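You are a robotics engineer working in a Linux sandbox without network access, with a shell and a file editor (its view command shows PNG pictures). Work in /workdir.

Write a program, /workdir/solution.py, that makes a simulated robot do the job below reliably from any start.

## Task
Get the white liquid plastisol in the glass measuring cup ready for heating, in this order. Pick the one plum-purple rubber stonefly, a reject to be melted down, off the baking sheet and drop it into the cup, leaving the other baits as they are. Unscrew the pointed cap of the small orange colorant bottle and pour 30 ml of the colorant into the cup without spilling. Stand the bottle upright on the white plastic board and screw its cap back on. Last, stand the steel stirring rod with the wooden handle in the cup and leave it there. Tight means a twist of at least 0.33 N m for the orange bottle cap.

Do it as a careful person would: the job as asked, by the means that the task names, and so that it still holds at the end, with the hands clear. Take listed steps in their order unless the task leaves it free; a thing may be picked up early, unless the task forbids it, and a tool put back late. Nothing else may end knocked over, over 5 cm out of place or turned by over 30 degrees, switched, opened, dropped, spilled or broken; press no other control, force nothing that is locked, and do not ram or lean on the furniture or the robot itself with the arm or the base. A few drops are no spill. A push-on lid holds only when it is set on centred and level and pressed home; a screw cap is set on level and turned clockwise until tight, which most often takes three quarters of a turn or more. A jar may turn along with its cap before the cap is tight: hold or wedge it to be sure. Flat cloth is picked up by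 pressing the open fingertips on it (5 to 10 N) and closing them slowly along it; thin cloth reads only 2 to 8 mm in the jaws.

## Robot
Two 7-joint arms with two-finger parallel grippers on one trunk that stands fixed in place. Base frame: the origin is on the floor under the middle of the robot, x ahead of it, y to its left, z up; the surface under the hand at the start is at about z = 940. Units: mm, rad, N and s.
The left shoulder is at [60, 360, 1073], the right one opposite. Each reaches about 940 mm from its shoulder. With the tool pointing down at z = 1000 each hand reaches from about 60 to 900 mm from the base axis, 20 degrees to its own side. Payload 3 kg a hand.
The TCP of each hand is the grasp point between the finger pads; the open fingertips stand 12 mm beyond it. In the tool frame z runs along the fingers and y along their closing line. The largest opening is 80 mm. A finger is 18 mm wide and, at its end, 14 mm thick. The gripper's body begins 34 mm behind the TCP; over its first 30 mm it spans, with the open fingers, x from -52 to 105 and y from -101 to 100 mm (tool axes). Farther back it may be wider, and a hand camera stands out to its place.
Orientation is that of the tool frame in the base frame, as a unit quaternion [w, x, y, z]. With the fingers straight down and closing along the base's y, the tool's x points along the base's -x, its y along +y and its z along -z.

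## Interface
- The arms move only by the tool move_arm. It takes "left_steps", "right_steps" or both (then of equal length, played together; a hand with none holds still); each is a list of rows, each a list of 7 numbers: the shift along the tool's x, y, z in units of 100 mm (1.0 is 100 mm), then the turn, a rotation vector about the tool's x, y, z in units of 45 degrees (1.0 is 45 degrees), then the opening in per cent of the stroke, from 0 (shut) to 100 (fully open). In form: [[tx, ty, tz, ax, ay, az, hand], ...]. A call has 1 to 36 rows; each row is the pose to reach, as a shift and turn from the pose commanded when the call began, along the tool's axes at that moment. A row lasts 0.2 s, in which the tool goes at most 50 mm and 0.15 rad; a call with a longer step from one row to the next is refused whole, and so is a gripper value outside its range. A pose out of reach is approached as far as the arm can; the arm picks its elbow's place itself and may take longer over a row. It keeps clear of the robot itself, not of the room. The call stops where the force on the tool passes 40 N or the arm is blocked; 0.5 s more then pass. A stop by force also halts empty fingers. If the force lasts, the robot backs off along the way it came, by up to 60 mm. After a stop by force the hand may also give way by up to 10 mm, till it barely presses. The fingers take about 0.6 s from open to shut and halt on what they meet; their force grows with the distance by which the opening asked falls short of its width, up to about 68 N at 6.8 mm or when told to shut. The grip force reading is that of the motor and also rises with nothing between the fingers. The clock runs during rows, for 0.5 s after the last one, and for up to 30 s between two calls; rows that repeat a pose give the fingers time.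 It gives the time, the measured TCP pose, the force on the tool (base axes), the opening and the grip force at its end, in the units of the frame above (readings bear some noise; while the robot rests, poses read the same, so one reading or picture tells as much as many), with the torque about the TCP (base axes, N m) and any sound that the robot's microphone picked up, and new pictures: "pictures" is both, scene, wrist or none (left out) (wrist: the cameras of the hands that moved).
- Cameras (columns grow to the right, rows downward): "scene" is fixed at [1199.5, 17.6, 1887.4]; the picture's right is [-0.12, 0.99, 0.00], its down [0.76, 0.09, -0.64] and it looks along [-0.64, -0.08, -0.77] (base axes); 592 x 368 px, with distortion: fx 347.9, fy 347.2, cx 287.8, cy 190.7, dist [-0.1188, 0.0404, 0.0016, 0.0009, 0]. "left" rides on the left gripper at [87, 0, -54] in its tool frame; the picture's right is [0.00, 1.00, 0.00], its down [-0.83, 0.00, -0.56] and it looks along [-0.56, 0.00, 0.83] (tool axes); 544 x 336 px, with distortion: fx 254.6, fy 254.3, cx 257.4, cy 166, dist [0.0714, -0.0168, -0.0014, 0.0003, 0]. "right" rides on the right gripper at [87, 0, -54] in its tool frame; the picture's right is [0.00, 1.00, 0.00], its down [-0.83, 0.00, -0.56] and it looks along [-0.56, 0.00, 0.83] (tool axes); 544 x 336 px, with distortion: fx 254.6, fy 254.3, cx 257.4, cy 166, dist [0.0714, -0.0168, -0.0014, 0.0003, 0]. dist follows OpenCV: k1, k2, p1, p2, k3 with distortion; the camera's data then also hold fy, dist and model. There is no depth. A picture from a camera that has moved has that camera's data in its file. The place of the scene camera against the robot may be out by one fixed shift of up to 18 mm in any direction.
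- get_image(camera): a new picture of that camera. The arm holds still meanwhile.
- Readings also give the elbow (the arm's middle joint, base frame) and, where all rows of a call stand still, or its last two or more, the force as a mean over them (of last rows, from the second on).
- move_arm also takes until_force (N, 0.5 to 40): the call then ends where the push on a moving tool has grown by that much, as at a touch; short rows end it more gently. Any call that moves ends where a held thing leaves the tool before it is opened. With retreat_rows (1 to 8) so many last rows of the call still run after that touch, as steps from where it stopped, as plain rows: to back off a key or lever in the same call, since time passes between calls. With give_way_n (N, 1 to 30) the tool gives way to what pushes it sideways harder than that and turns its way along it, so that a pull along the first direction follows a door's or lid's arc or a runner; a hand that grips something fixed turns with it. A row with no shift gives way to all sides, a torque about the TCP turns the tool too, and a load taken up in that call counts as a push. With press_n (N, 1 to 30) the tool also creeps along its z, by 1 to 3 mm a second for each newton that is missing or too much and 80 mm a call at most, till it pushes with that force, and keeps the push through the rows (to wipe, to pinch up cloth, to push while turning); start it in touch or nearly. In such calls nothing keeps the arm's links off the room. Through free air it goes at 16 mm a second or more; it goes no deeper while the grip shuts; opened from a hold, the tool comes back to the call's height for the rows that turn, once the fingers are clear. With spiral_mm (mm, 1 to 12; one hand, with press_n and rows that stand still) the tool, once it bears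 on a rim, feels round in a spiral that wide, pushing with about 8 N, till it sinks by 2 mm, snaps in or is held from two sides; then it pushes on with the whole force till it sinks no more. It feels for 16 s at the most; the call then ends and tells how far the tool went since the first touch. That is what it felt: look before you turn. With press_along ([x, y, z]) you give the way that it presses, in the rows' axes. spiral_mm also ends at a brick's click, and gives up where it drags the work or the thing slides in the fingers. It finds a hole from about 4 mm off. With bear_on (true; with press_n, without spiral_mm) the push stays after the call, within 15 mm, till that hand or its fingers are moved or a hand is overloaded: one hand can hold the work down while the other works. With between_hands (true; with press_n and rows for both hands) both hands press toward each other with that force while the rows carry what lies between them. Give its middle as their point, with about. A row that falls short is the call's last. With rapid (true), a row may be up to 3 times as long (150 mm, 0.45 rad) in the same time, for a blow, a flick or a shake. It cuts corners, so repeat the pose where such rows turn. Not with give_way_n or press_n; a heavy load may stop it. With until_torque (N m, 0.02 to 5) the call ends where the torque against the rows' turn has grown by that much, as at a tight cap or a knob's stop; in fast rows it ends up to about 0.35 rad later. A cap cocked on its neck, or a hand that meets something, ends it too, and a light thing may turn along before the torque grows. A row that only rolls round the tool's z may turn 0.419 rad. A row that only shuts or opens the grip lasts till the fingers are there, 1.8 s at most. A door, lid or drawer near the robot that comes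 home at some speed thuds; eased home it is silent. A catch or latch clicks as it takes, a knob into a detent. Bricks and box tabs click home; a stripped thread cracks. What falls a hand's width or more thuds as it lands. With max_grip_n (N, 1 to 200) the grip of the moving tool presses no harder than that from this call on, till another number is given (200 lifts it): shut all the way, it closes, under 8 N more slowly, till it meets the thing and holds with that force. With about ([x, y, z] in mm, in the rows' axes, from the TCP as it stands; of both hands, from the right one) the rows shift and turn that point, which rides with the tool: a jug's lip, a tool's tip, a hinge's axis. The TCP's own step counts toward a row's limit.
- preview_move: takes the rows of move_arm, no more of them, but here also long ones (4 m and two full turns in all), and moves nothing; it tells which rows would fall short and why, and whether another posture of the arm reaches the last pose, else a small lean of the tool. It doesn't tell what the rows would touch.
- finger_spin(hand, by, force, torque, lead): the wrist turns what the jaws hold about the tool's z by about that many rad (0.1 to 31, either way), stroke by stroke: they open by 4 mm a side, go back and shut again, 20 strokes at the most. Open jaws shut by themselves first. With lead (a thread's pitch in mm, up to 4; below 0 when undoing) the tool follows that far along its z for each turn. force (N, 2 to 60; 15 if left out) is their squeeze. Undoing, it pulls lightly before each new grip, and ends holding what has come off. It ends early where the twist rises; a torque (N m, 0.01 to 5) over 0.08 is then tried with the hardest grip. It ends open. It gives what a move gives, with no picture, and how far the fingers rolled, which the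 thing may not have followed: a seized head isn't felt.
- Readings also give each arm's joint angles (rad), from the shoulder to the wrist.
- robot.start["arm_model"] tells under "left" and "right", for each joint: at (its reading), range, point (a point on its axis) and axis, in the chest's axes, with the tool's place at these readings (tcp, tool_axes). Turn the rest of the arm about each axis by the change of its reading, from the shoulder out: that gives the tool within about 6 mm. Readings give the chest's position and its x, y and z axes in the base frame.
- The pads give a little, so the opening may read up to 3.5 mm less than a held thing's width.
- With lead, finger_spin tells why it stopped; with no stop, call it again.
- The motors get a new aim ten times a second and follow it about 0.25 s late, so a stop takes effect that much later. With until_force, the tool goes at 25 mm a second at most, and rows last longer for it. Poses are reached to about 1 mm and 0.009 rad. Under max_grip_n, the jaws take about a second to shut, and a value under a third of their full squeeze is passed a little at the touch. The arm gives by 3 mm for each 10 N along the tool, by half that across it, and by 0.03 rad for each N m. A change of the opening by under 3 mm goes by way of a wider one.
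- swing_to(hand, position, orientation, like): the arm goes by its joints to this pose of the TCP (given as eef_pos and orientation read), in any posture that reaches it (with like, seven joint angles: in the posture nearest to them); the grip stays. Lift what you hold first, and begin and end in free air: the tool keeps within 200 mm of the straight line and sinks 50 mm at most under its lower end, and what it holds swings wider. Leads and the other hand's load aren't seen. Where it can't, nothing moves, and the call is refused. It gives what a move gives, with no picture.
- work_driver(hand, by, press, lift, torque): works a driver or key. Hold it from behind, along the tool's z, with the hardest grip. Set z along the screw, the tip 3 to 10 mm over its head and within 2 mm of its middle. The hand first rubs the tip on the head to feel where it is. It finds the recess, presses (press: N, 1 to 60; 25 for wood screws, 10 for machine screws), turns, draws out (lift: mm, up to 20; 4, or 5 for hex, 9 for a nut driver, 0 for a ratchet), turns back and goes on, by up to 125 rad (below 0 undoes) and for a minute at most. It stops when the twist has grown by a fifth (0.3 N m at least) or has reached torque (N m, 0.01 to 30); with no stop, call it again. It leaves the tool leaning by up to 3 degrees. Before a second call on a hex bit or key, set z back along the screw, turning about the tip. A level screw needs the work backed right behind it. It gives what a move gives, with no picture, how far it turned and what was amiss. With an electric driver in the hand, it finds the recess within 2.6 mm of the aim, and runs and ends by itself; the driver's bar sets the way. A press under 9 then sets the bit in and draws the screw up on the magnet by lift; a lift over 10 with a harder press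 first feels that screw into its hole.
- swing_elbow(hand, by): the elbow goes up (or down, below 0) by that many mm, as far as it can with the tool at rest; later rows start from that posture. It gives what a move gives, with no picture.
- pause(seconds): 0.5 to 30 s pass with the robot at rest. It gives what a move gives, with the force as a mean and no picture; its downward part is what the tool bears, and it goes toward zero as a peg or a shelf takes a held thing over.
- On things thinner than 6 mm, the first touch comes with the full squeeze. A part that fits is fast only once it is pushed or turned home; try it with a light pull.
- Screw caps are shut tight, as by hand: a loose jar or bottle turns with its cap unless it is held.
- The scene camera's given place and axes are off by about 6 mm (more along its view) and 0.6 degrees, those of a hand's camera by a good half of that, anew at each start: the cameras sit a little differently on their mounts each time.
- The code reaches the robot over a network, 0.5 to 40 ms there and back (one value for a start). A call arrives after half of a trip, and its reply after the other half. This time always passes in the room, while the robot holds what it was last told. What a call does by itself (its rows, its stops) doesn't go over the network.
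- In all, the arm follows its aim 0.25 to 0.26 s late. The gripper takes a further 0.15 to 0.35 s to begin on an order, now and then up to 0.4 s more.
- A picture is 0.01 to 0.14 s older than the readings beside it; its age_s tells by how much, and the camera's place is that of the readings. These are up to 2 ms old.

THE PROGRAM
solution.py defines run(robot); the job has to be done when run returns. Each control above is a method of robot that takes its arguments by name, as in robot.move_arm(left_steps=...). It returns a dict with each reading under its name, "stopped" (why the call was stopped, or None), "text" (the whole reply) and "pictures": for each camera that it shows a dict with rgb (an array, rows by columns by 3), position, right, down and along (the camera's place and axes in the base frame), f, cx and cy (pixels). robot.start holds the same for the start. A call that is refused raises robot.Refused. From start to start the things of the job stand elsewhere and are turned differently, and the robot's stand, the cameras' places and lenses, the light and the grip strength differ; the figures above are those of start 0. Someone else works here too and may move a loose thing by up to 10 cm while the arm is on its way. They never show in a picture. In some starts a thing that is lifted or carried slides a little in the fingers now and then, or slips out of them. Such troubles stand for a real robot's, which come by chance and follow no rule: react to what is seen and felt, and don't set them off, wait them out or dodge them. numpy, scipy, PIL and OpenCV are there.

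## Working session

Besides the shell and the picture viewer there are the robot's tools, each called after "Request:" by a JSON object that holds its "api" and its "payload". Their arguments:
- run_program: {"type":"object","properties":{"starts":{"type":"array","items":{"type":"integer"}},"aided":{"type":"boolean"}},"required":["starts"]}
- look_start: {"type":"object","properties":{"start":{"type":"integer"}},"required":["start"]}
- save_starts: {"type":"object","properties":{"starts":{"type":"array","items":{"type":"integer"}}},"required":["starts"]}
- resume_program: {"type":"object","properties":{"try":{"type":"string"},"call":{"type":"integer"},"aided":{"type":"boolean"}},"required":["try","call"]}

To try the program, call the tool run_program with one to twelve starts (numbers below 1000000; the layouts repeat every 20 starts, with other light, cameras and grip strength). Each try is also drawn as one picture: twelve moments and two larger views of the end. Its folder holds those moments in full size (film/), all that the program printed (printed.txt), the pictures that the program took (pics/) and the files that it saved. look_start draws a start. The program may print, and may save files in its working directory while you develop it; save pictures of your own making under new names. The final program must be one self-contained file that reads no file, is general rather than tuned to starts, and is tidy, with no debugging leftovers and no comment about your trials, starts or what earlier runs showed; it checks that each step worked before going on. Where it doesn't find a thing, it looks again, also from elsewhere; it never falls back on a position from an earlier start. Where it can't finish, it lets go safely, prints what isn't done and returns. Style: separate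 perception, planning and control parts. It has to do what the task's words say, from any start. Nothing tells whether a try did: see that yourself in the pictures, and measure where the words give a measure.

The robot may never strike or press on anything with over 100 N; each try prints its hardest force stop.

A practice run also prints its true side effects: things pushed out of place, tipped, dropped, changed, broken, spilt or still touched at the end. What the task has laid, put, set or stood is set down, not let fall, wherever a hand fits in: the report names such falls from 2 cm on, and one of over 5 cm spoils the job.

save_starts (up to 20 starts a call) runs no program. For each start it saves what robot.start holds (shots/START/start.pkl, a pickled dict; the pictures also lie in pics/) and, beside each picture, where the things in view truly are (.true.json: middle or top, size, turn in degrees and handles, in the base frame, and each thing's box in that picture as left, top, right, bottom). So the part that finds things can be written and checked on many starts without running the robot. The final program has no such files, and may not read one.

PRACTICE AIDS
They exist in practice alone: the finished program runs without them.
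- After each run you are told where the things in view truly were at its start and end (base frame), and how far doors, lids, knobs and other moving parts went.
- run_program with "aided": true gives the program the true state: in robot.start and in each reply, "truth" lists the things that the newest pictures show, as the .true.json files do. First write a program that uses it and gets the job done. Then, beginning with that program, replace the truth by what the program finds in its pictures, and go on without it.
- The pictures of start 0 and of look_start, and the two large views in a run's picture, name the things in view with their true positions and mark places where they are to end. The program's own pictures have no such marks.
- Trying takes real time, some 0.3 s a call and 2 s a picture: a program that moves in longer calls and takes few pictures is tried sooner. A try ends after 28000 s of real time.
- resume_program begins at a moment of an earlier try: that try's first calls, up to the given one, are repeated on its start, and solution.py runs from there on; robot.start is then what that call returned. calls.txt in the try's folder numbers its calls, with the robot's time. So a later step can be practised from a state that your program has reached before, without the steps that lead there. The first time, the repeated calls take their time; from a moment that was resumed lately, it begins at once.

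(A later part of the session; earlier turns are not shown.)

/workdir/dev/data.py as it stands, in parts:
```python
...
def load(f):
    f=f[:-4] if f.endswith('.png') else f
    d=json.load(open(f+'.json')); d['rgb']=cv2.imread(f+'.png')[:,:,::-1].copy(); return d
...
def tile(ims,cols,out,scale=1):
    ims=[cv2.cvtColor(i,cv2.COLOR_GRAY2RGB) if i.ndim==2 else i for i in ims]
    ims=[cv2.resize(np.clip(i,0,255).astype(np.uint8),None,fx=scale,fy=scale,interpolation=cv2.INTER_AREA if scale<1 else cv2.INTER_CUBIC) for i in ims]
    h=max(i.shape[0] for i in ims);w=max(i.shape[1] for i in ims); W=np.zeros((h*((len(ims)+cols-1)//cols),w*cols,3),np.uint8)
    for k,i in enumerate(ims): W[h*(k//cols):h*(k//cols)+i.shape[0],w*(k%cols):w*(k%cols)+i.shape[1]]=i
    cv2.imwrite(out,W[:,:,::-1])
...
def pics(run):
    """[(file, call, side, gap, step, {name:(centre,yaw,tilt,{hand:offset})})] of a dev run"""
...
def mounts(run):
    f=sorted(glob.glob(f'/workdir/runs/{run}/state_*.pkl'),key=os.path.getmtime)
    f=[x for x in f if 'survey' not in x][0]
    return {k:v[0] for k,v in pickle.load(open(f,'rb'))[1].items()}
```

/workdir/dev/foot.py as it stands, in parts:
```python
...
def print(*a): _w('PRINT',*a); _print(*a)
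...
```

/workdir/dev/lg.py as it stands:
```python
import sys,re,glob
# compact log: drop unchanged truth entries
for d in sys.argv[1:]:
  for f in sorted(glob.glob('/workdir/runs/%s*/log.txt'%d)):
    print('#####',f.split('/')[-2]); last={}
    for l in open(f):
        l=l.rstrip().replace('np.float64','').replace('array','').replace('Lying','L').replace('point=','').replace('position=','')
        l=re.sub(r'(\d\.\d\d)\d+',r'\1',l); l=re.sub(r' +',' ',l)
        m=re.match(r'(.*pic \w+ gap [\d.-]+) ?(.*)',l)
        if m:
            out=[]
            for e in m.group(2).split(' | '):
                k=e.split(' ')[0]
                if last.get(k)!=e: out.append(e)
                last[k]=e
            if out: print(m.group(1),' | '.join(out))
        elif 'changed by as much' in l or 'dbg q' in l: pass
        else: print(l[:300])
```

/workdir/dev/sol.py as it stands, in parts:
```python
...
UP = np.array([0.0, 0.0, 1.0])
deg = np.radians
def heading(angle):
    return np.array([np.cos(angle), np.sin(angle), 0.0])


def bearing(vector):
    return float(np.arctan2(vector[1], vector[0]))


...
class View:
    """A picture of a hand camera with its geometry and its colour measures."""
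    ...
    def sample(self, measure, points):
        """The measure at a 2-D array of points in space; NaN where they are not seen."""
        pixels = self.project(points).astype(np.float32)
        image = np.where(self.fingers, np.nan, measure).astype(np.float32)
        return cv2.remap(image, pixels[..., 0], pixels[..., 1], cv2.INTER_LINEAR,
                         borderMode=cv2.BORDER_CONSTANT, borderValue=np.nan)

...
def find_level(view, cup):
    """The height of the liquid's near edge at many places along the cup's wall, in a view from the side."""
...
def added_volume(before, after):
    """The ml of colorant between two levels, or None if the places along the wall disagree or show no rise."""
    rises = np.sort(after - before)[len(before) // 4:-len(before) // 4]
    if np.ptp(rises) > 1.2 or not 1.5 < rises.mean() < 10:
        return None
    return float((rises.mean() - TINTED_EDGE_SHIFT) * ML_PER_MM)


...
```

```bash
cd /workdir && python3 dev/lg.py 023_start123 | cut -c1-260
```

```text
##### 023_start123
[0 0s 0] === step survey
[3 4s 6] pic right gap 0.0 fly [739 183 947] y37 t0 | cup [546 2 998] y131 t0 | bottle [ 440 -65 1003] y45 t0 | rod [408 119 948] y-88 t0 | cap [ 440 -65 1080] y45 t0
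[9 14s 24] find_mount_error [-0.4 0.55 -1.11 -0.01 -0. -0. ]
[19 31s 53] find_mount_error [ 0.47 -0.83 6.82 -0.01 0. -0. ]
[19 31s 54] find_tub [738.59 53.82 940. ]
[19 31s 54] find_board L(([ 776.72, -297.72, 951. ]), yaw=(2.35))
[19 31s 54] find_bottle [438.11 -64.22 940. ]
[19 31s 54] find_cup [([529.48, 14.27, 940. ]), 1.23]
[19 31s 54] find_cup [([ 248.45, -304.68, 940. ]), 0.5]
[19 31s 54] find_cup [([531.32, 18.43, 940. ]), 1.13]
[19 31s 55] find_cup [([255.52, 284.34, 940. ]), 0.52]
[21 36s 62] find_cup [([533.98, 17.27, 940. ]), 1.81]
[21 36s 62] find_cup_handle 5.45
[21 36s 62] === step drop_fly
[21 36s 62] find_fly L(([742.65, 184.18, 948. ]), yaw=-2.50)
[22 37s 64] grip left (26.0,) 26.2
[25 41s 71] pic left gap 26.2 fly [739 183 947] y37 t0 l[-3.4 -1.7 55.5]
[25 41s 71] find_fly L(([744.68, 185.54, 948. ]), yaw=-2.47)
[29 48s 82] feel left True [745.9 186.3 956.1] to end [1.22 0.76 8.1 ] F [0.1 1. 0.4]
[31 51s 89] grip left (0.0, 20.0) 6.3
[33 52s 92] pic left gap 6.3 fly [739 179 979] y47 t69 l[-9.5 0.1 7.9]
[33 52s 92] shows_fly_in_fingers True
[36 57s 102] pic left gap 6.3 fly [ 498 -30 1160] y54 t71 l[-9.8 0. 7.7]
[36 57s 102] find_cup [([533.98, 16.77, 940. ]), 1.79]
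[36 57s 102] find_cup_handle 5.45
[41 62s 114] pic left gap 6.3 fly [ 529 9 1088] y54 t70 l[-9.8 0.2 7.8]
[41 62s 114] find_cup [([535.48, 18.27, 940. ]), 1.16]
[41 62s 114] shows_fly_in_fingers True
[42 66s 120] feel left False [ 533.4 18.1 1034.6] to end [-1.2 1. 0.6] F [-0.5 0.6 0.2]
[43 66s 124] grip left (26.0,) 25.9
[46 70s 133] pic left gap 25.9 fly [527 7 950] y52 t60
[46 70s 133] find_cup [([534.48, 16.77, 940. ]), 1.79]
[46 70s 133] find_cup_handle 5.45
[46 70s 133] shows_fly_in_fingers False
[46 70s 133] === step open_bottle
[50 77s 149] find_board L(([ 776.34, -290.01, 951. ]), yaw=(2.35))
[50 77s 152] plan_stand Stand(pose=Pose(([ 692.9 , -253.24, 1008. ]), yaw=(-3.30), tilt=1.57), joints=([ 0.88, 0.95, -0.02, 1.16, -2.09, 0.85, -0.83]))
[54 90s 175] pic right gap 47.8 cap [ 440 -65 1080] y45 t0 r[ 2.5 2. 47. ]
[54 90s 175] find_bottle [437.96 -65.85 940. ]
[57 97s 190] pic right gap 47.8 cap [ 440 -65 1080] y45 t0 r[-2.7 0.1 47.9]
[57 97s 190] find_bottle [439.42 -64.03 940. ]
[60 102s 198] feel right False [ 438.6 -65.5 1071.1] to end [-0.09 -0.56 0.1 ] F [-0.3 0.1 -0.2]
[61 104s 202] grip right (0.0,) 22.7
[74 126s 259] grip left (0.0,) 42.7
[75 127s 262] grip right (38.0,) 37.8
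[77 164s 356] ! finger_spin ['fingers rolled: -6.80', 'strokes: 3', 'stopped: it has come off its thread and is still held']
[77 164s 356] spin (-12.0, 40.0, 1.0) -6.80 [ 693.4 -252.4 1217. ] 23.1
[78 165s 361] === step pour
[81 172s 383] pic left gap 42.7 bottle [ 693 -253 1143] y116 t1 l[ 6.8 -0.2 -0.3] | cap [ 688 -420 1252] y-35 t2 r[ -0.7 -0.1 -11.2]
[81 172s 384] find_in_fingers [([-55.88, -0.14, -2.95]), ([1. , 0. , 0.04]), 0.51]
[87 182s 421] pic left gap 42.7 bottle [ 489 -27 1116] y145 t76 l[7.4 0.2 0.2] | cap [ 687 -419 1251] y-35 t2 r[ -0.5 0.3 -10.8]
[87 182s 421] find_cup [([532.98, 14.27, 940. ]), 0.73]
[87 182s 421] plan_gauge Pose(([ 632.35, -65.35, 1057.67]), yaw=(2.44), tilt=(-0.61))
[92 190s 451] pic right gap 22.8 bottle [ 489 -27 1116] y145 t76 l[ 7.4 0.1 -0.1] | cap [ 637 -69 1066] y84 t34 r[ -0.4 0.2 -10.5]
[92 190s 451] find_level med 36.50
[93 190s 453] find_cup [([532.98, 14.27, 940. ]), 0.71]
[96 197s 503] pic right gap 22.8 bottle [ 489 -28 1115] y146 t75 l[7.1 0.1 0.5] | cap [ 637 -69 1066] y84 t34 r[ -0.3 0.3 -10.5]
[96 197s 503] find_level med 41.20
[96 197s 503] added_volume 23.27
[96 197s 503] PRINT The level in the cup has risen by 23.3 ml.
[96 197s 503] PRINT Pouring the rest.
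[101 321s 792] W [770. 740. 770. 740.] ml 33.8
[105 333s 827] === step stand_bottle
[107 334s 831] pic left gap 42.4 bottle [ 693 -253 1143] y120 t1 l[ 6.8 -0.1 -0.7] | cap [ 685 -419 1251] y-31 t1 r[ -0.3 -0.2 -10. ]
[107 334s 832] find_in_fingers [([-55.76, 0.83, 9.32]), ([ 1. , -0. , -0.09]), 0.47]
[109 339s 851] feel left True [ 687.9 -252.7 1007.9] to end [-0.73 -0.98 18.54] F [1.2 0.2 0.6]
[110 340s 857] grip left (0.0, 4.0) 43.1
[111 342s 861] grip left (49.1,) 49.3
[113 345s 872] grip left (0.0, 6.0) 42.9
[114 347s 876] grip left (0.0,) 42.0
[115 347s 878] pic left gap 42.0 fly [528 8 950] y52 t60 | cup [547 2 998] y131 t0 | bottle [ 682 -252 1014] y120 t0 l[ 5.5 0.3 -6.4] | cap [ 685 -419 1251] y-31 t1 r[-0.3 -0.2 -9.9]
[115 347s 878] find_standing_bottle [ 682.83 -252.32 950.76]
[115 347s 878] === step close_bottle
[120 359s 915] feel right True [ 686.2 -259.3 1089.2] to end [-1.48 -0.75 15.2 ] F [ 0.7 0. -0.6]
[124 363s 932] feel right True [ 687.3 -252.7 1088.5] to end [-0.27 -0.15 14.5 ] F [ 0.2 -1. 1.1]
[125 380s 995] ! move_arm ['the right tool went since the first touch: [0.5, 0.2, 0.0]']
[128 383s 1007] feel right True [ 690.9 -252. 1088.8] to end [-0.67 0.48 14.8 ] F [-0.4 -0.1 -0.6]
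[129 400s 1077] ! move_arm ['the right tool went since the first touch: [1.3, 1.4, 0.0]']
[134 406s 1099] feel right True [ 683.1 -252.9 1088.8] to end [-0.47 -0.28 14.8 ] F [-0.1 0.8 0. ]
[135 423s 1161] ! move_arm ['the right tool went since the first touch: [0.3, 1.3, -4.5]']
[136 424s 1165] grip right (0.0, 4.0) 23.5
[137 426s 1170] grip right (29.5,) 29.4
[141 469s 1309] ! finger_spin ['the left forearm leant on something, up to 5 N', 'fingers rolled: 3.45', 'strokes: 6', 'stopped: the twist at the wrist rose to the torque asked for']
[141 469s 1309] spin (14.0, 25.0, 0.5) 3.45 [ 686.8 -250.6 1087.3] 36.7
[142 470s 1313] grip right (48.0,) 48.0
[146 477s 1334] grip left (0.0, 4.0) 42.2
[147 478s 1337] grip left (48.2,) 48.3
[148 479s 1340] grip left (80.0,) 80.1
[153 492s 1361] pic right gap 48.0 fly [532 13 950] y52 t60 | cup [551 7 998] y131 t0 | bottle [ 677 -251 1014] y124 t0 | cap [ 677 -251 1091] y-134 t0
[153 492s 1362] find_bottle [ 677.36 -249.06 951. ]
[155 496s 1366] === step stand_rod
[155 496s 1368] find_rod L(([406.37, 156.3 , 948. ]), yaw=-1.52)
[157 501s 1376] find_cup [([538.98, 22.77, 940. ]), 1.66]
[157 501s 1376] find_cup_handle 5.45
[159 503s 1384] find_rod L(([405.2 , 156.02, 948. ]), yaw=-1.50)
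[159 503s 1384] clearest_rod_grip [-32, 0.0, -0.14]
[165 518s 1407] feel left False [403.7 187.4 955. ] to end [ 0.46 -0.56 0. ] F [-0.2 0.4 -0.3]
[166 521s 1411] grip left (0.0, 8.0) 17.9
[167 522s 1413] grip left (0.0,) 16.9
[170 527s 1427] pic left gap 16.9 rod [ 478 -63 1207] y-125 t37 l[-65.6 -0.2 22.5]
[170 527s 1427] find_cup [([538.48, 21.77, 940. ]), 1.48]
[170 527s 1427] find_cup_handle 5.45
[174 543s 1470] feel left True [ 509.5 -27.6 1124.9] to end [ 2.79 2.66 31.28] F [0.6 0. 0.2]
[176 545s 1478] feel left True [ 514.9 -30. 1116. ] to end [ 1.19 0.26 22.38] F [ 1.2 -0.2 0.6]
[178 547s 1483] feel left True [ 521.4 -30.8 1115.9] to end [ 0.78 0.61 22.28] F [ 0.2 -0.2 0.3]
[180 549s 1490] feel left True [ 526.1 -35.4 1115.9] to end [ 0.53 0.96 22.28] F [0.4 0.6 0.3]
[181 550s 1495] PRINT Trying again: the rod does not go down into the cup.
[186 564s 1538] feel left True [404.5 188.4 964.5] to end [ 0.8 1. 15.5] F [ 0.3 0.7 -1.1]
[187 566s 1541] grip left (0.0, 4.0) 17.5
[188 567s 1542] grip left (23.5,) 23.7
[189 568s 1544] grip left (37.1,) 36.7
[192 572s 1553] pic left gap 36.7 fly [533 14 950] y52 t60 | rod [409 119 948] y-85 t0
[192 572s 1553] find_cup [([538.98, 21.77, 940. ]), 1.5]
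[192 572s 1553] find_cup_handle 5.45
[194 574s 1560] find_rod L(([405.76, 155.78, 948. ]), yaw=-1.45)
[194 574s 1560] clearest_rod_grip [-32, 0.0, -0.14]
[200 587s 1582] feel left True [402.1 186.8 953.4] to end [-0.04 -0.78 -1.6 ] F [ 0.4 -1.1 0.6]
[202 590s 1587] grip left (0.0, 8.0) 17.6
[203 592s 1590] grip left (0.0,) 17.4
[206 596s 1603] pic left gap 17.4 rod [ 475 -67 1212] y-125 t33 l[-66.2 -0.5 16.1]
[206 596s 1603] find_cup [([538.98, 21.77, 940. ]), 1.5]
[206 596s 1603] find_cup_handle 5.45
[210 613s 1639] feel left True [ 510.4 -29.6 1122.1] to end [ 2.4 2.21 28.86] F [0. 0.3 0.4]
[212 615s 1652] feel left True [ 508.2 -24.3 1114.1] to end [ 0.2 0.51 20.86] F [-0.9 -0.2 2.2]
[213 616s 1656] grip left (34.0,) 34.1
[218 622s 1666] pic left gap 34.1 fly [532 14 950] y48 t60 | rod [ 522 -8 1035] y62 t51
[218 622s 1667] standing_rod_score 0.84
[219 626s 1672] PRINT Done.
```

```bash
cd /workdir && grep -h "find_level\|added_vol\|\] W\|plan_gauge\|in_fingers" runs/023_start12[04]/log.txt | cut -c1-250; python3 dev/lg.py 023_start124 | sed -n '/step stand_rod/,$p' | cut -c1-220
```

```text
[34 53s 99]   shows_fly_in_fingers True
[40 62s 120]   shows_fly_in_fingers True
[45 70s 138]   shows_fly_in_fingers False
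[81 174s 404]   find_in_fingers [array([-55.25,  -0.42,  -5.48]), array([ 1.  , -0.  ,  0.04]), 0.56]
[84 181s 446]   plan_gauge Pose(position=array([ 473.96, -158.55, 1057.67]), yaw=np.float64(1.7453292519943298), tilt=np.float64(-0.6108652381980153))
[88 187s 471]   find_level med 34.80
[92 194s 523]   find_level med 40.00
[92 194s 523]   added_volume None
[96 316s 802] W [780. 840. 810. 840.] ml 27.5
[101 328s 853]   find_in_fingers [array([-55.88,   0.13,   5.64]), array([ 1.  , -0.  , -0.03]), 0.52]
[33 50s 90]   shows_fly_in_fingers True
[41 60s 112]   shows_fly_in_fingers True
[46 68s 130]   shows_fly_in_fingers False
[80 170s 382]   find_in_fingers [array([-55.27,  -0.21,  -0.86]), array([1.  , 0.  , 0.01]), 0.54]
[84 179s 413]   plan_gauge Pose(position=array([ 498.6 ,    8.59, 1057.67]), yaw=np.float64(1.9198621771937623), tilt=np.float64(-0.6108652381980153))
[88 186s 436]   find_level med 34.10
[92 192s 489]   find_level med 39.60
[92 192s 489]   added_volume None
[96 314s 757] W [810. 800. 780. 780.] ml 30.0
[101 327s 799]   find_in_fingers [array([-54.98,  -0.44,   0.28]), array([ 1., -0., -0.]), 0.54]
[135 412s 999] === step stand_rod
[135 412s 1002] find_rod L(([386.69, 182.29, 948. ]), yaw=0.82)
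[137 417s 1009] find_cup [([465.16, 98.45, 940. ]), 1.66]
[137 417s 1009] find_cup_handle 3.91
[139 418s 1015] find_rod L(([388.03, 179.74, 948. ]), yaw=0.84)
[139 418s 1015] clearest_rod_grip None
[143 425s 1030] find_rod L(([387.52, 180.64, 948. ]), yaw=0.82)
[143 425s 1030] clearest_rod_grip [95, 0.0, 0.0]
[143 425s 1030] plan_rod_place L(([527.52, -79.36, 948. ]), yaw=(0.34))
[149 438s 1052] feel left False [452.4 250.8 955.1] to end [0.7 0.12 0.1 ] F [-0.2 0.4 0. ]
[150 441s 1057] grip left (0.0, 8.0) 11.5
[151 442s 1060] grip left (0.0,) 10.7
[155 453s 1085] feel left True [615.8 -48.8 954.6] to end [-0.99 -1.93 5.5 ] F [-0.1 0.3 -0.6]
[156 454s 1088] grip left (0.0, 4.0) 11.6
[157 456s 1092] grip left (17.6,) 17.8
[158 457s 1094] grip left (30.7,) 30.9
[161 461s 1102] pic left gap 30.9 rod [563 -68 948] y20 t0
[161 461s 1104] find_rod L(([526.81, -80.79, 948. ]), yaw=0.32)
[161 461s 1104] clearest_rod_grip [-42, 0.0, -0.14]
[165 472s 1122] feel left False [489. -95. 955.4] to end [ 2.02 -0.88 0.4 ] F [ 0.2 -0.3 0.3]
[166 476s 1131] grip left (0.0, 8.0) 0.0
[166 476s 1131] PRINT Trying again: the rod is not where it was.
[169 480s 1140] pic left gap 0.0 rod [506 -36 948] y25 t0
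[169 480s 1140] find_cup [([465.16, 97.95, 940. ]), 1.67]
[169 480s 1140] find_cup_handle 3.91
[171 482s 1147] find_rod L(([470.12, -51.93, 948. ]), yaw=0.41)
[173 486s 1155] find_rod L(([470.37, -52.31, 948. ]), yaw=0.41)
[173 486s 1155] clearest_rod_grip [-60, 0.0, -0.26]
[177 497s 1172] feel left False [415.9 -76.9 956.6] to end [ 0.55 -0.67 1.6 ] F [ 0. -0.6 -0.5]
[178 500s 1180] grip left (0.0, 8.0) 17.9
[179 502s 1183] grip left (0.0,) 16.9
[182 506s 1193] pic left gap 16.9 rod [ 580 155 1181] y27 t41 l[-92.9 -0.2 33.8]
[182 506s 1194] find_cup [([465.66, 98.45, 940. ]), 1.67]
[182 506s 1194] find_cup_handle 3.91
[185 518s 1229] feel left True [ 432.5 30.8 1134.4] to end [ 1.48 -2. 15.43] F [-0.2 0.2 0.1]
[186 519s 1233] grip left (34.0,) 34.0
[191 525s 1243] pic left gap 34.0 rod [ 451 68 1035] y64 t51
[191 525s 1244] standing_rod_score 0.89
[192 528s 1249] PRINT Done.
```

View /workdir/runs/023_start123/film.png

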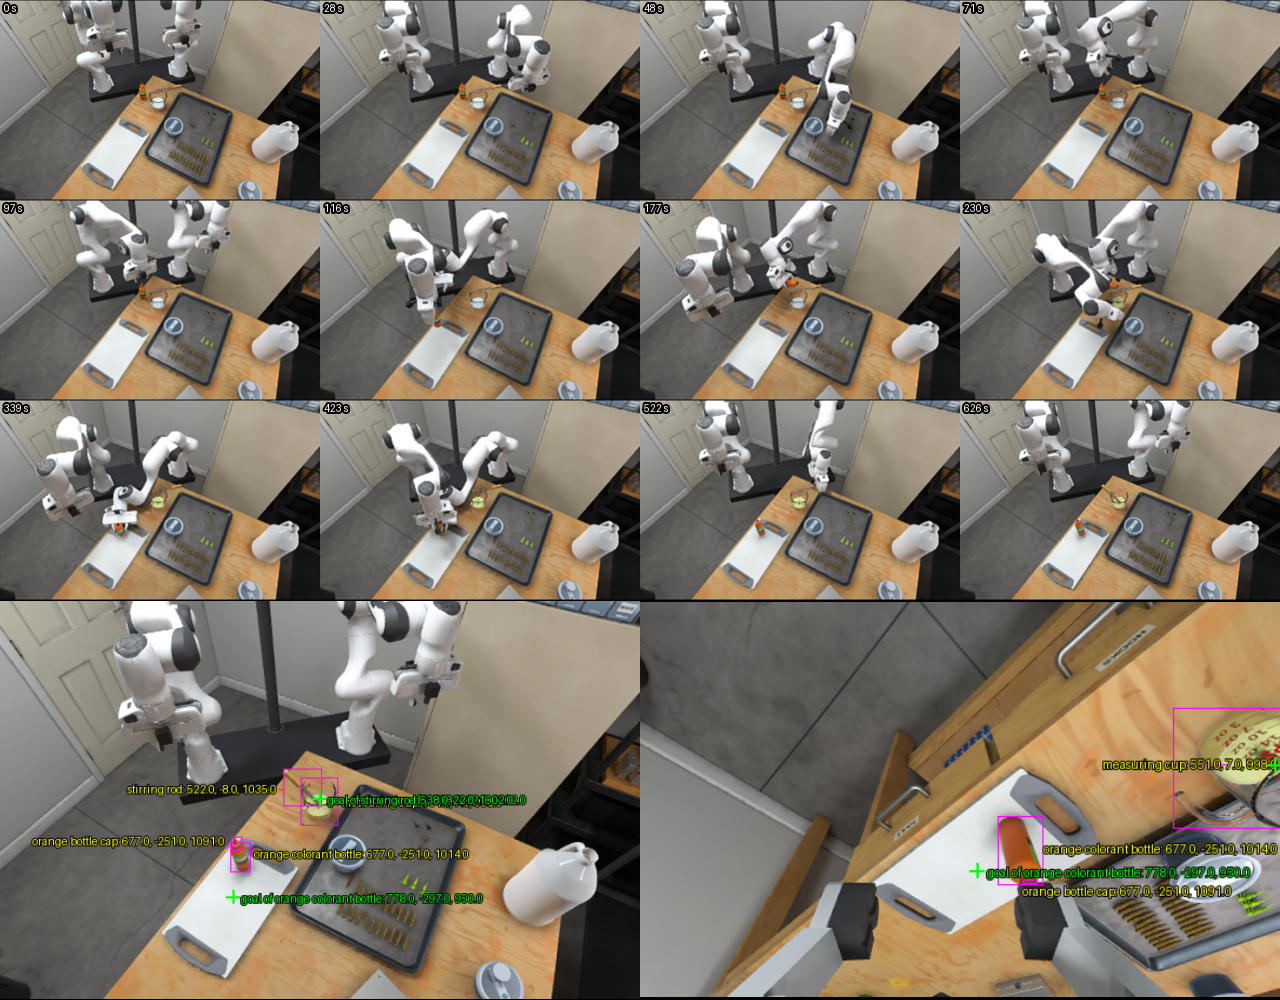

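```bash
cd /workdir && ls runs/023_start123 runs/023_start123/film; sed -n '105,146p' runs/023_start123/calls.txt | cut -c1-200; grep -h "leant" runs/0*/log.txt | head; cat > dev/m7.py <<'E'
import sys; sys.path.insert(0,'/workdir/dev')
import sol,numpy as np
from sol import *
from data import *
np.set_printoptions(precision=1,suppress=True,linewidth=250)
ims=[];st=[]
for s in (120,123,124):
    run='023_start%d'%s; M=mounts(run); P=[p for p in pics(run) if p[4]=='pour' and p[2]=='right']
    c=pickle.load(open(f'/workdir/runs/{run}/state_pour.pkl','rb'))[0]['cup']; E=[]
    for p in P:
        v=View(load(p[0]),p[3],M['right']); ims.append(load(p[0])['rgb']); E.append(find_level(v,c))
        H=np.arange(20,65,0.2); sides=np.array([heading(bearing(v.origin-c)+a) for a in deg(np.arange(-50,51,.5))])
        G=c+H[:,None]*UP+(41.5+.13*(H-37))[:,None]*sides[:,None]
        st.append(np.nan_to_num(np.stack([v.sample(v.rgb[...,k],G) for k in range(3)],-1)).transpose(1,0,2)[::-1])
    print(E[0]);print(E[1]); print(E[1]-E[0])
tile(ims,2,'/tmp/a.png'); tile(st,6,'/tmp/b.png',1.3)
a,b=cv2.imread('/tmp/a.png'),cv2.imread('/tmp/b.png'); w=max(a.shape[1],b.shape[1]); cv2.imwrite('/tmp/a.png',np.vstack([np.pad(x,((0,0),(0,w-x.shape[1]),(0,0))) for x in (a,b)]))
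E
python3 dev/m7.py
```

```text
runs/023_start123:
calls.txt
film
film.png
log.txt
pics
printed.txt
solution.py
state_close_bottle.pkl
state_drop_fly.pkl
state_open_bottle.pkl
state_pour.pkl
state_stand_bottle.pkl
state_stand_rod.pkl
state_survey.pkl

runs/023_start123/film:
00_0s.png
01_28s.png
02_48s.png
03_71s.png
04_97s.png
05_116s.png
06_177s.png
07_230s.png
08_339s.png
09_423s.png
10_522s.png
11_626s.png
105 332.9 s move_arm
106 333.9 s move_arm
107 333.9 s get_image
108 336.7 s move_arm
109 339.3 s move_arm
110 340.5 s move_arm
111 341.7 s move_arm
112 343.2 s pause
113 345.4 s move_arm
114 346.7 s move_arm
115 346.7 s get_image
116 351.3 s move_arm
117 353.7 s move_arm
118 355.0 s move_arm
119 355.9 s move_arm
120 358.6 s move_arm
121 359.6 s move_arm
122 360.5 s move_arm
123 361.4 s move_arm
124 362.8 s move_arm
125 380.0 s move_arm
126 380.9 s move_arm
127 381.8 s move_arm
128 383.3 s move_arm
129 400.4 s move_arm
130 401.3 s move_arm
131 402.3 s move_arm
132 403.2 s move_arm
133 404.1 s move_arm
134 405.6 s move_arm
135 422.7 s move_arm
136 424.0 s move_arm
137 425.5 s move_arm
138 426.5 s move_arm
139 427.4 s move_arm
140 428.3 s move_arm
141 469.4 s finger_spin
142 470.5 s move_arm
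143 471.9 s move_arm
144 473.4 s move_arm
145 475.7 s swing_to
146 477.0 s move_arm
[86 170s 356]   ! move_arm ['the left wrist leant on something, up to 47 N', 'hardest press of base, trunk or arm so far: 47 N', 'stops so far: 1', 'stopped in row 14 (left hand): the arm was blocked (hand on something outside); the commanded pose is now the measured one']
[101 267s 590]   ! move_arm ['the left forearm leant on something, up to 109 N', 'hardest press of base, trunk or arm so far: 32 N', 'stops so far: 1', 'stopped in row 14 (left hand): the arm was blocked (forearm on something outside); the commanded pose is now the measured one']
[141 469s 1309]   ! finger_spin ['the left forearm leant on something, up to 5 N', 'fingers rolled: 3.456', 'strokes: 6', 'stopped: the twist at the wrist rose to the torque asked for']
[33.  33.2 33.3 33.5 33.8 33.8 34.  34.2 34.3 34.4 34.5 34.6 34.5 34.6 34.8 34.7 34.8 34.9 35.  35.  35.  35.  35.  35.1 35.1 35.2 35.1 35.1 35.  35.1 35.1 35.1 35.  35.  35.1 35.  35.  35.  34.9 34.9 34.8 34.7 34.7 34.6 34.4 34.3 34.1 34.1 33.9
 33.7 33.5]
[37.9 38.1 38.3 38.6 38.8 38.9 38.9 39.  39.2 39.2 39.3 39.4 39.5 39.7 39.7 39.8 39.9 39.9 39.8 39.9 40.  40.1 40.1 40.  40.  40.  40.1 40.1 40.1 40.  40.  41.7 41.8 41.7 41.6 41.6 41.7 41.7 41.7 41.6 41.6 41.6 41.4 41.2 41.1 40.9 40.8 40.8 40.7
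 40.4 39.7]
[4.9 4.9 5.  5.1 5.  5.1 4.9 4.8 4.9 4.8 4.8 4.8 5.  5.1 4.9 5.1 5.1 5.  4.8 4.9 5.  5.1 5.1 4.9 4.9 4.8 5.  5.  5.1 4.9 4.9 6.6 6.8 6.7 6.5 6.6 6.7 6.7 6.8 6.7 6.8 6.9 6.7 6.6 6.7 6.6 6.7 6.7 6.8 6.7 6.2]
[34.4 34.2 34.2 34.2 34.2 34.2 34.2 34.2 34.2 34.2 35.5 37.  38.1 38.4 38.3 36.7 36.3 36.4 36.5 36.5 36.4 36.4 36.4 36.5 36.6 36.6 36.5 36.6 36.6 36.7 36.8 36.8 36.8 36.8 36.7 36.7 36.7 36.7 36.7 36.6 36.6 36.6 36.5 36.6 36.6 36.5 36.5 36.3 36.2
 36.1 36. ]
[43.4 38.8 38.8 38.8 38.8 38.8 38.8 38.8 38.8 38.8 39.9 41.2 43.  43.6 38.8 40.2 40.7 40.9 41.1 41.1 41.2 41.2 41.2 41.2 41.3 41.3 41.3 41.3 41.4 41.4 41.4 41.3 41.3 41.3 41.3 41.3 41.4 41.4 41.3 41.4 41.4 41.3 41.4 41.3 41.2 41.2 41.2 41.  40.9
 40.8 40.6]
[9.  4.6 4.6 4.6 4.6 4.6 4.6 4.6 4.6 4.6 4.4 4.2 4.9 5.2 0.5 3.5 4.4 4.5 4.6 4.6 4.8 4.8 4.8 4.7 4.7 4.7 4.8 4.7 4.8 4.7 4.6 4.5 4.5 4.5 4.6 4.6 4.7 4.7 4.6 4.8 4.8 4.7 4.9 4.7 4.6 4.7 4.7 4.7 4.7 4.7 4.6]
[33.1 33.2 33.3 33.5 33.5 33.7 33.9 33.9 33.9 34.1 34.1 34.2 34.2 34.3 34.4 34.2 34.2 34.4 34.3 34.2 34.2 34.3 34.3 34.3 34.2 34.2 34.1 34.1 34.2 34.2 34.1 34.1 34.  33.8 33.9 33.9 33.8 33.7 33.8 33.7 33.5 33.5 33.3 32.9 36.4 36.3 35.5 35.2 35.
 34.7 34.1]
[38.5 38.5 38.8 38.9 39.  39.1 39.3 39.3 39.4 39.4 39.6 39.4 39.4 39.6 39.4 39.6 39.6 39.6 39.8 39.8 41.  41.1 41.1 41.1 41.  41.1 41.1 41.  41.  40.9 40.9 40.9 40.8 40.7 40.6 40.6 40.6 40.5 39.5 39.  38.9 38.7 38.7 38.5 38.3 38.4 39.1 39.6 43.
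 42.7 41.2]
[5.4 5.3 5.5 5.4 5.5 5.4 5.4 5.4 5.5 5.3 5.5 5.2 5.2 5.3 5.  5.4 5.4 5.2 5.5 5.6 6.8 6.8 6.8 6.8 6.8 6.9 7.  6.9 6.8 6.7 6.8 6.8 6.8 6.9 6.7 6.7 6.8 6.8 5.7 5.3 5.4 5.2 5.4 5.6 1.9 2.1 3.6 4.4 8.  8.  7.1]
```

View /tmp/a.png

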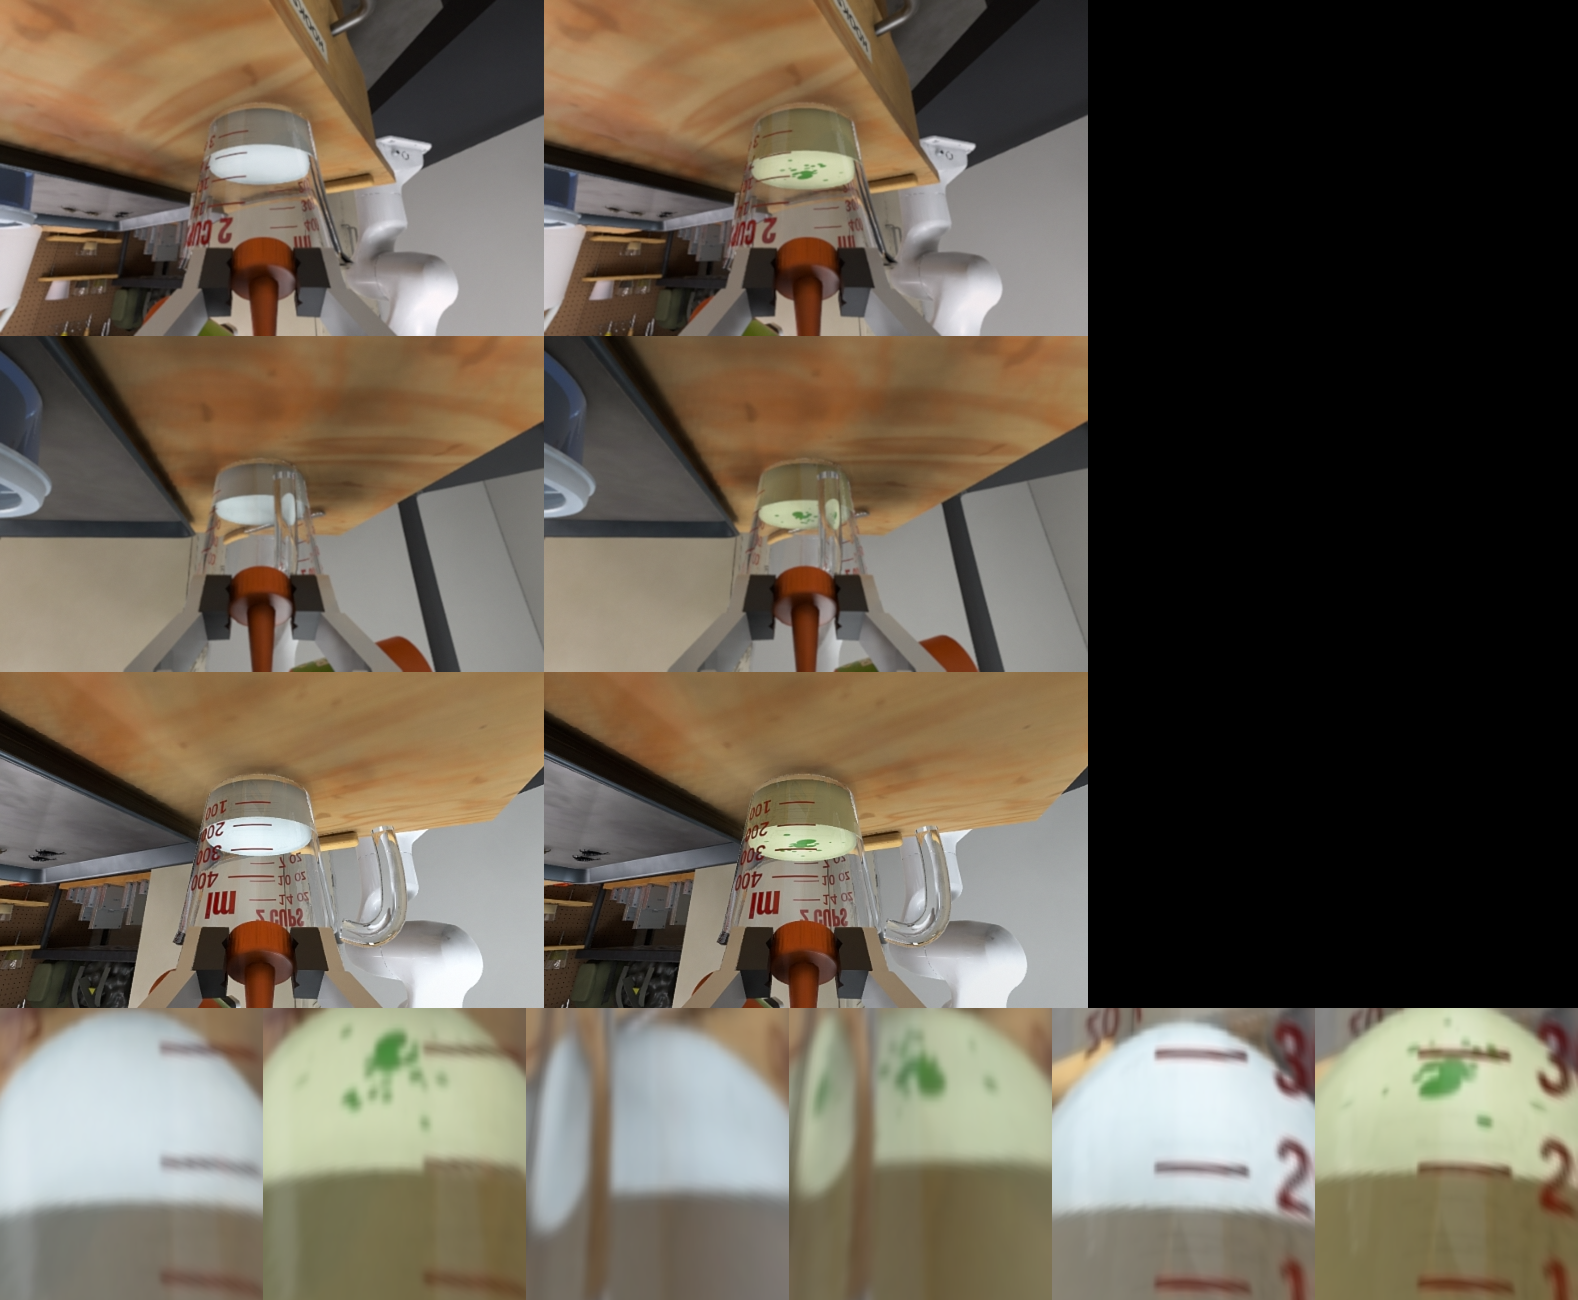

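```bash
cd /workdir && cat > dev/m8.py <<'E'
import sys; sys.path.insert(0,'/workdir/dev')
import sol,numpy as np
from sol import *
from data import *
np.set_printoptions(precision=1,suppress=True,linewidth=250)
st=[]
for run,ks in (('022_start112',(2,4)),('022_start113',(2,4)),('022_start114',(2,4)),('023_start120',(0,1)),('023_start123',(0,1)),('023_start124',(0,1))):
    M=mounts(run); P=[p for p in pics(run) if p[4]=='pour' and p[2]=='right']
    c=pickle.load(open(f'/workdir/runs/{run}/state_pour.pkl','rb'))[0]['cup']; E=[]
    for p in [P[k] for k in ks]:
        v=View(load(p[0]),p[3],M['right']); E.append(find_level(v,c))
        H=np.arange(20,65,0.2); sides=np.array([heading(bearing(v.origin-c)+a) for a in deg(np.arange(-50,51,.5))])
        G=c+H[:,None]*UP+(41.5+.13*(H-37))[:,None]*sides[:,None]
        im=np.nan_to_num(np.stack([v.sample(v.rgb[...,k],G) for k in range(3)],-1)).transpose(1,0,2)[::-1].copy()
        for i,e in enumerate(E[-1]):
            if np.isfinite(e): im[int((64.8-e)/0.2),4*i]=(0,0,255)
        st.append(im)
    print(run,E[1]-E[0],added_volume(*E))
tile(st,6,'/tmp/a.png',1.3)
E
python3 dev/m8.py
```

```text
022_start112 [4.7 4.8 4.9 4.7 4.6 4.7 4.7 4.5 4.6 4.6 4.6 4.5 4.6 3.8 3.9 4.  4.5 4.3 4.  4.  4.  4.2 4.3 4.3 4.4 4.4 4.4 4.3 4.4 4.3 4.5 4.5 4.5 4.4 4.  4.  4.2 4.6 4.1 3.9 4.4 4.5 4.2 4.4 4.3 4.3 4.1 4.2 4.2 4.2 4.5] 21.62884615384651
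022_start113 [5.6 5.8 6.  5.9 5.8 5.5 5.7 5.4 5.4 5.4 5.3 5.2 5.  5.3 5.3 5.4 5.4 5.2 5.2 5.3 5.2 5.  5.  5.2 5.2 5.3 6.6 6.8 6.7 6.7 6.9 7.  7.  7.1 7.2 7.  7.  7.  7.  6.8 7.  7.  6.9 6.9 6.2 5.4 5.4 5.7 5.7 6.  6.6] None
022_start114 [5.7 5.6 6.5 6.  5.9 6.  6.5 4.5 4.8 5.3 5.4 5.5 5.5 5.5 5.5 5.3 5.4 5.5 5.5 5.3 5.3 5.3 5.3 5.2 5.3 5.5 5.4 5.5 5.6 5.6 5.5 5.5 5.5 5.6 5.6 5.6 5.4 5.3 5.4 5.3 5.2 5.5 5.5 5.5 5.6 5.6 5.5 5.6 5.7 5.8 5.8] 28.130769230769683
023_start120 [4.9 4.9 5.  5.1 5.  5.1 4.9 4.8 4.9 4.8 4.8 4.8 5.  5.1 4.9 5.1 5.1 5.  4.8 4.9 5.  5.1 5.1 4.9 4.9 4.8 5.  5.  5.1 4.9 4.9 6.6 6.8 6.7 6.5 6.6 6.7 6.7 6.8 6.7 6.8 6.9 6.7 6.6 6.7 6.6 6.7 6.7 6.8 6.7 6.2] None
023_start123 [9.  4.6 4.6 4.6 4.6 4.6 4.6 4.6 4.6 4.6 4.4 4.2 4.9 5.2 0.5 3.5 4.4 4.5 4.6 4.6 4.8 4.8 4.8 4.7 4.7 4.7 4.8 4.7 4.8 4.7 4.6 4.5 4.5 4.5 4.6 4.6 4.7 4.7 4.6 4.8 4.8 4.7 4.9 4.7 4.6 4.7 4.7 4.7 4.7 4.7 4.6] 23.265384615385
023_start124 [5.4 5.3 5.5 5.4 5.5 5.4 5.4 5.4 5.5 5.3 5.5 5.2 5.2 5.3 5.  5.4 5.4 5.2 5.5 5.6 6.8 6.8 6.8 6.8 6.8 6.9 7.  6.9 6.8 6.7 6.8 6.8 6.8 6.9 6.7 6.7 6.8 6.8 5.7 5.3 5.4 5.2 5.4 5.6 1.9 2.1 3.6 4.4 8.  8.  7.1] None
```

View /tmp/a.png

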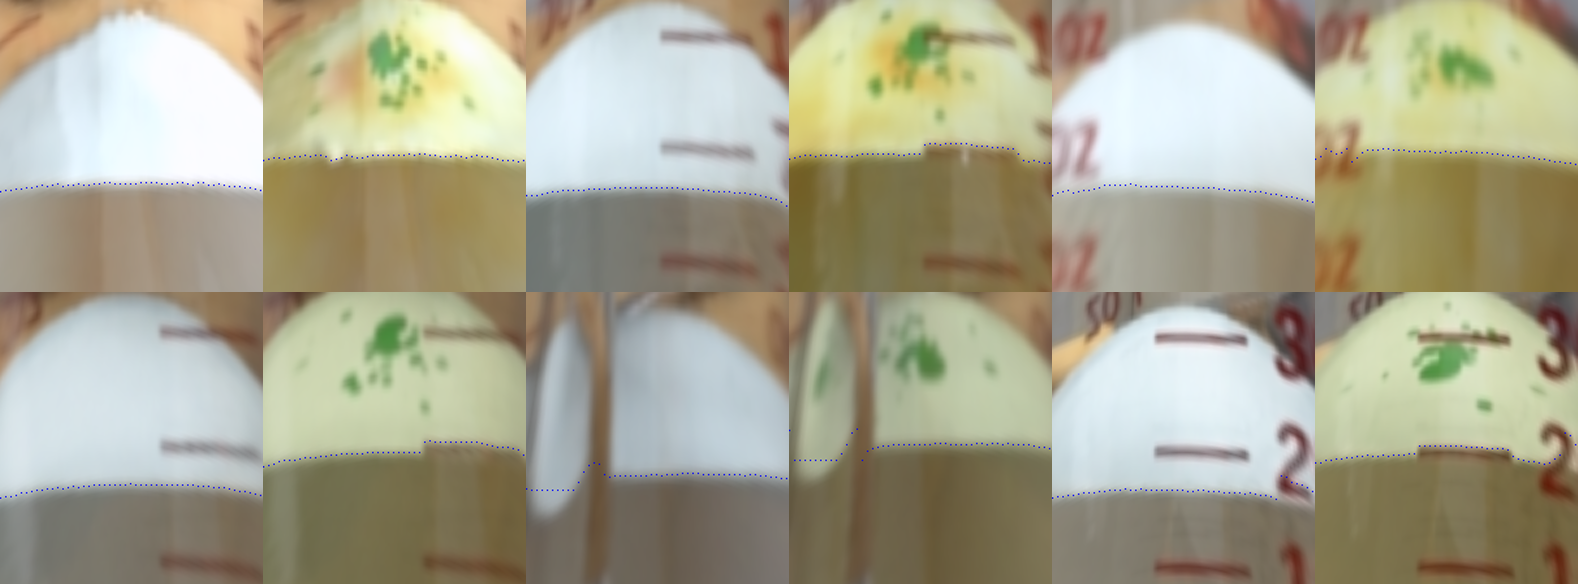

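```bash
cd /workdir && grep -h "\] W \|POUR" runs/022*/log.txt | cut -c1-120; for r in runs/021*; do echo $r; grep -h "W\b\|weigh\|POUR\|pour" $r/log.txt | cut -c1-150 | head -8; done | head -90
```

```text
[75 270s 456] W [1120. 1060. 1070. 1070.] 1080.0
[77 274s 497] POUR 96 9 None 14.96
[84 398s 808] W [850. 880. 880. 880.] 872.5
[86 401s 824] POUR 90 3 None 14.75
[90 406s 858] POUR 96 2 None 15.12
[94 412s 886] POUR 96 4 None 14.96
[98 418s 923] POUR 96 8 None 15.02
[102 423s 956] POUR 102 2 None 15.11
[109 548s 1265] W [610. 630. 610. 640.] 622.5
[111 556s 1305] POUR 110 25 None 14.85
[118 681s 1744] W [330. 340. 340. 390.] 350.0
[74 274s 462] W [1080. 1060. 1120. 1120.] 1095.0
[76 278s 504] POUR 96 9 None 14.97
[83 403s 833] W [770. 780. 820. 770.] 785.0
[85 406s 851] POUR 90 3 None 15.21
[89 411s 878] POUR 96 2 None 14.76
[93 416s 909] POUR 96 4 None 15.17
[97 422s 946] POUR 96 8 None 15.11
[101 428s 978] POUR 102 2 None 14.86
[108 553s 1306] W [600. 550. 610. 550.] 577.5
[110 561s 1344] POUR 110 25 None 15.16
[117 685s 1808] W [340. 330. 290. 320.] 320.0
[76 273s 478] W [1030. 1100. 1070. 1080.] 1070.0
[78 276s 518] POUR 96 9 None 15.11
[85 401s 820] W [790. 870. 800. 820.] 820.0
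[87 404s 836] POUR 90 3 None 14.76
[91 409s 865] POUR 96 2 None 15.23
[95 415s 894] POUR 96 4 None 14.96
[99 421s 933] POUR 96 8 None 15.2
[103 426s 967] POUR 102 2 None 14.7
[110 551s 1292] W [560. 630. 600. 600.] 597.5
[112 559s 1339] POUR 110 25 None 15.04
[119 684s 1992] W [370. 350. 350. 300.] 342.5
runs/021_start104
[88 176s 382] === step pour
[98 367s 851] W [1060. 1150. 1100. 1070. 1110. 1070.] 1093.33
[106 554s 1274] W [810. 820. 780. 810. 760. 760.] 790.0
[106 554s 1274] POURED 102 7 30.92
runs/021_start106
[86 174s 374] === step pour
[98 366s 852] W [1060. 1080. 1060. 1110. 1080. 1090.] 1080.0
[106 553s 2150] W [830. 880. 850. 850. 810. 910.] 855.0
[106 553s 2150] POURED 96 9 22.94
runs/021_start107
[83 168s 354] === step pour
[96 361s 840] W [1120. 1120. 1150. 1110. 1090. 1090.] 1113.33
[104 548s 1608] W [930. 920. 920. 980. 940. 910.] 933.33
[104 548s 1608] POURED 110 1 18.35
runs/021_start109
[83 168s 361] === step pour
[94 359s 850] W [1090. 1100. 1120. 1030. 1100. 1110.] 1091.67
[102 545s 1379] W [850. 830. 810. 820. 840. 810.] 826.67
[102 545s 1379] POURED 110 4 27.01
runs/021_start110
[87 160s 338] === step pour
[98 351s 830] W [1100. 1110. 1120. 1060. 1090. 1030.] 1085.0
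[106 537s 2136] W [840. 870. 890. 890. 840. 810.] 856.67
[106 537s 2136] POURED 110 4 23.28
runs/021_start111
[83 171s 362] === step pour
[94 362s 834] W [1050. 1100. 1110. 1100. 1070. 1080.] 1085.0
[102 550s 1363] W [690. 720. 790. 770. 750. 700.] 736.67
[102 550s 1363] POURED 96 16 35.51
runs/021_start112
[86 168s 372] === step pour
[99 361s 878] W [1070. 1100. 1060. 1110. 1050. 1100.] 1081.67
[107 547s 1334] W [970. 950. 940. 900. 910. 910.] 930.0
[107 547s 1334] POURED 102 3 15.46
runs/021_start113
[91 180s 366] === step pour
[103 372s 874] W [1030. 1080. 1040. 1130. 1080. 1110.] 1078.33
[111 559s 1316] W [800. 820. 820. 810. 780. 830.] 810.0
[111 559s 1316] POURED 96 9 27.35
runs/021_start114
[84 153s 327] === step pour
[95 345s 839] W [1090. 1090. 1180. 1090. 1090. 1050.] 1098.33
[103 534s 1296] W [770. 730. 730. 760. 780. 830.] 766.67
[103 534s 1296] POURED 96 16 33.81
runs/021_start115
[81 168s 379] === step pour
[91 359s 1993] W [1080. 1100. 1100. 1090. 1090. 1080.] 1090.0
[99 545s 2549] W [930. 920. 900. 950. 920. 950.] 928.33
[99 545s 2549] POURED 102 3 16.48
runs/021_start116
[85 169s 387] === step pour
[95 359s 879] W [1060. 1090. 1070. 1060. 1070. 1110.] 1076.67
[103 546s 1329] W [850. 840. 820. 820. 830. 840.] 833.33
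[103 546s 1329] POURED 102 7 24.8
runs/021_start117
[82 167s 362] === step pour
[93 358s 872] W [1080. 1080. 1120. 1080. 1130. 1130.] 1103.33
[101 544s 1397] W [960. 920. 930. 900. 940. 960.] 935.0
[101 544s 1397] POURED 110 1 17.16
```

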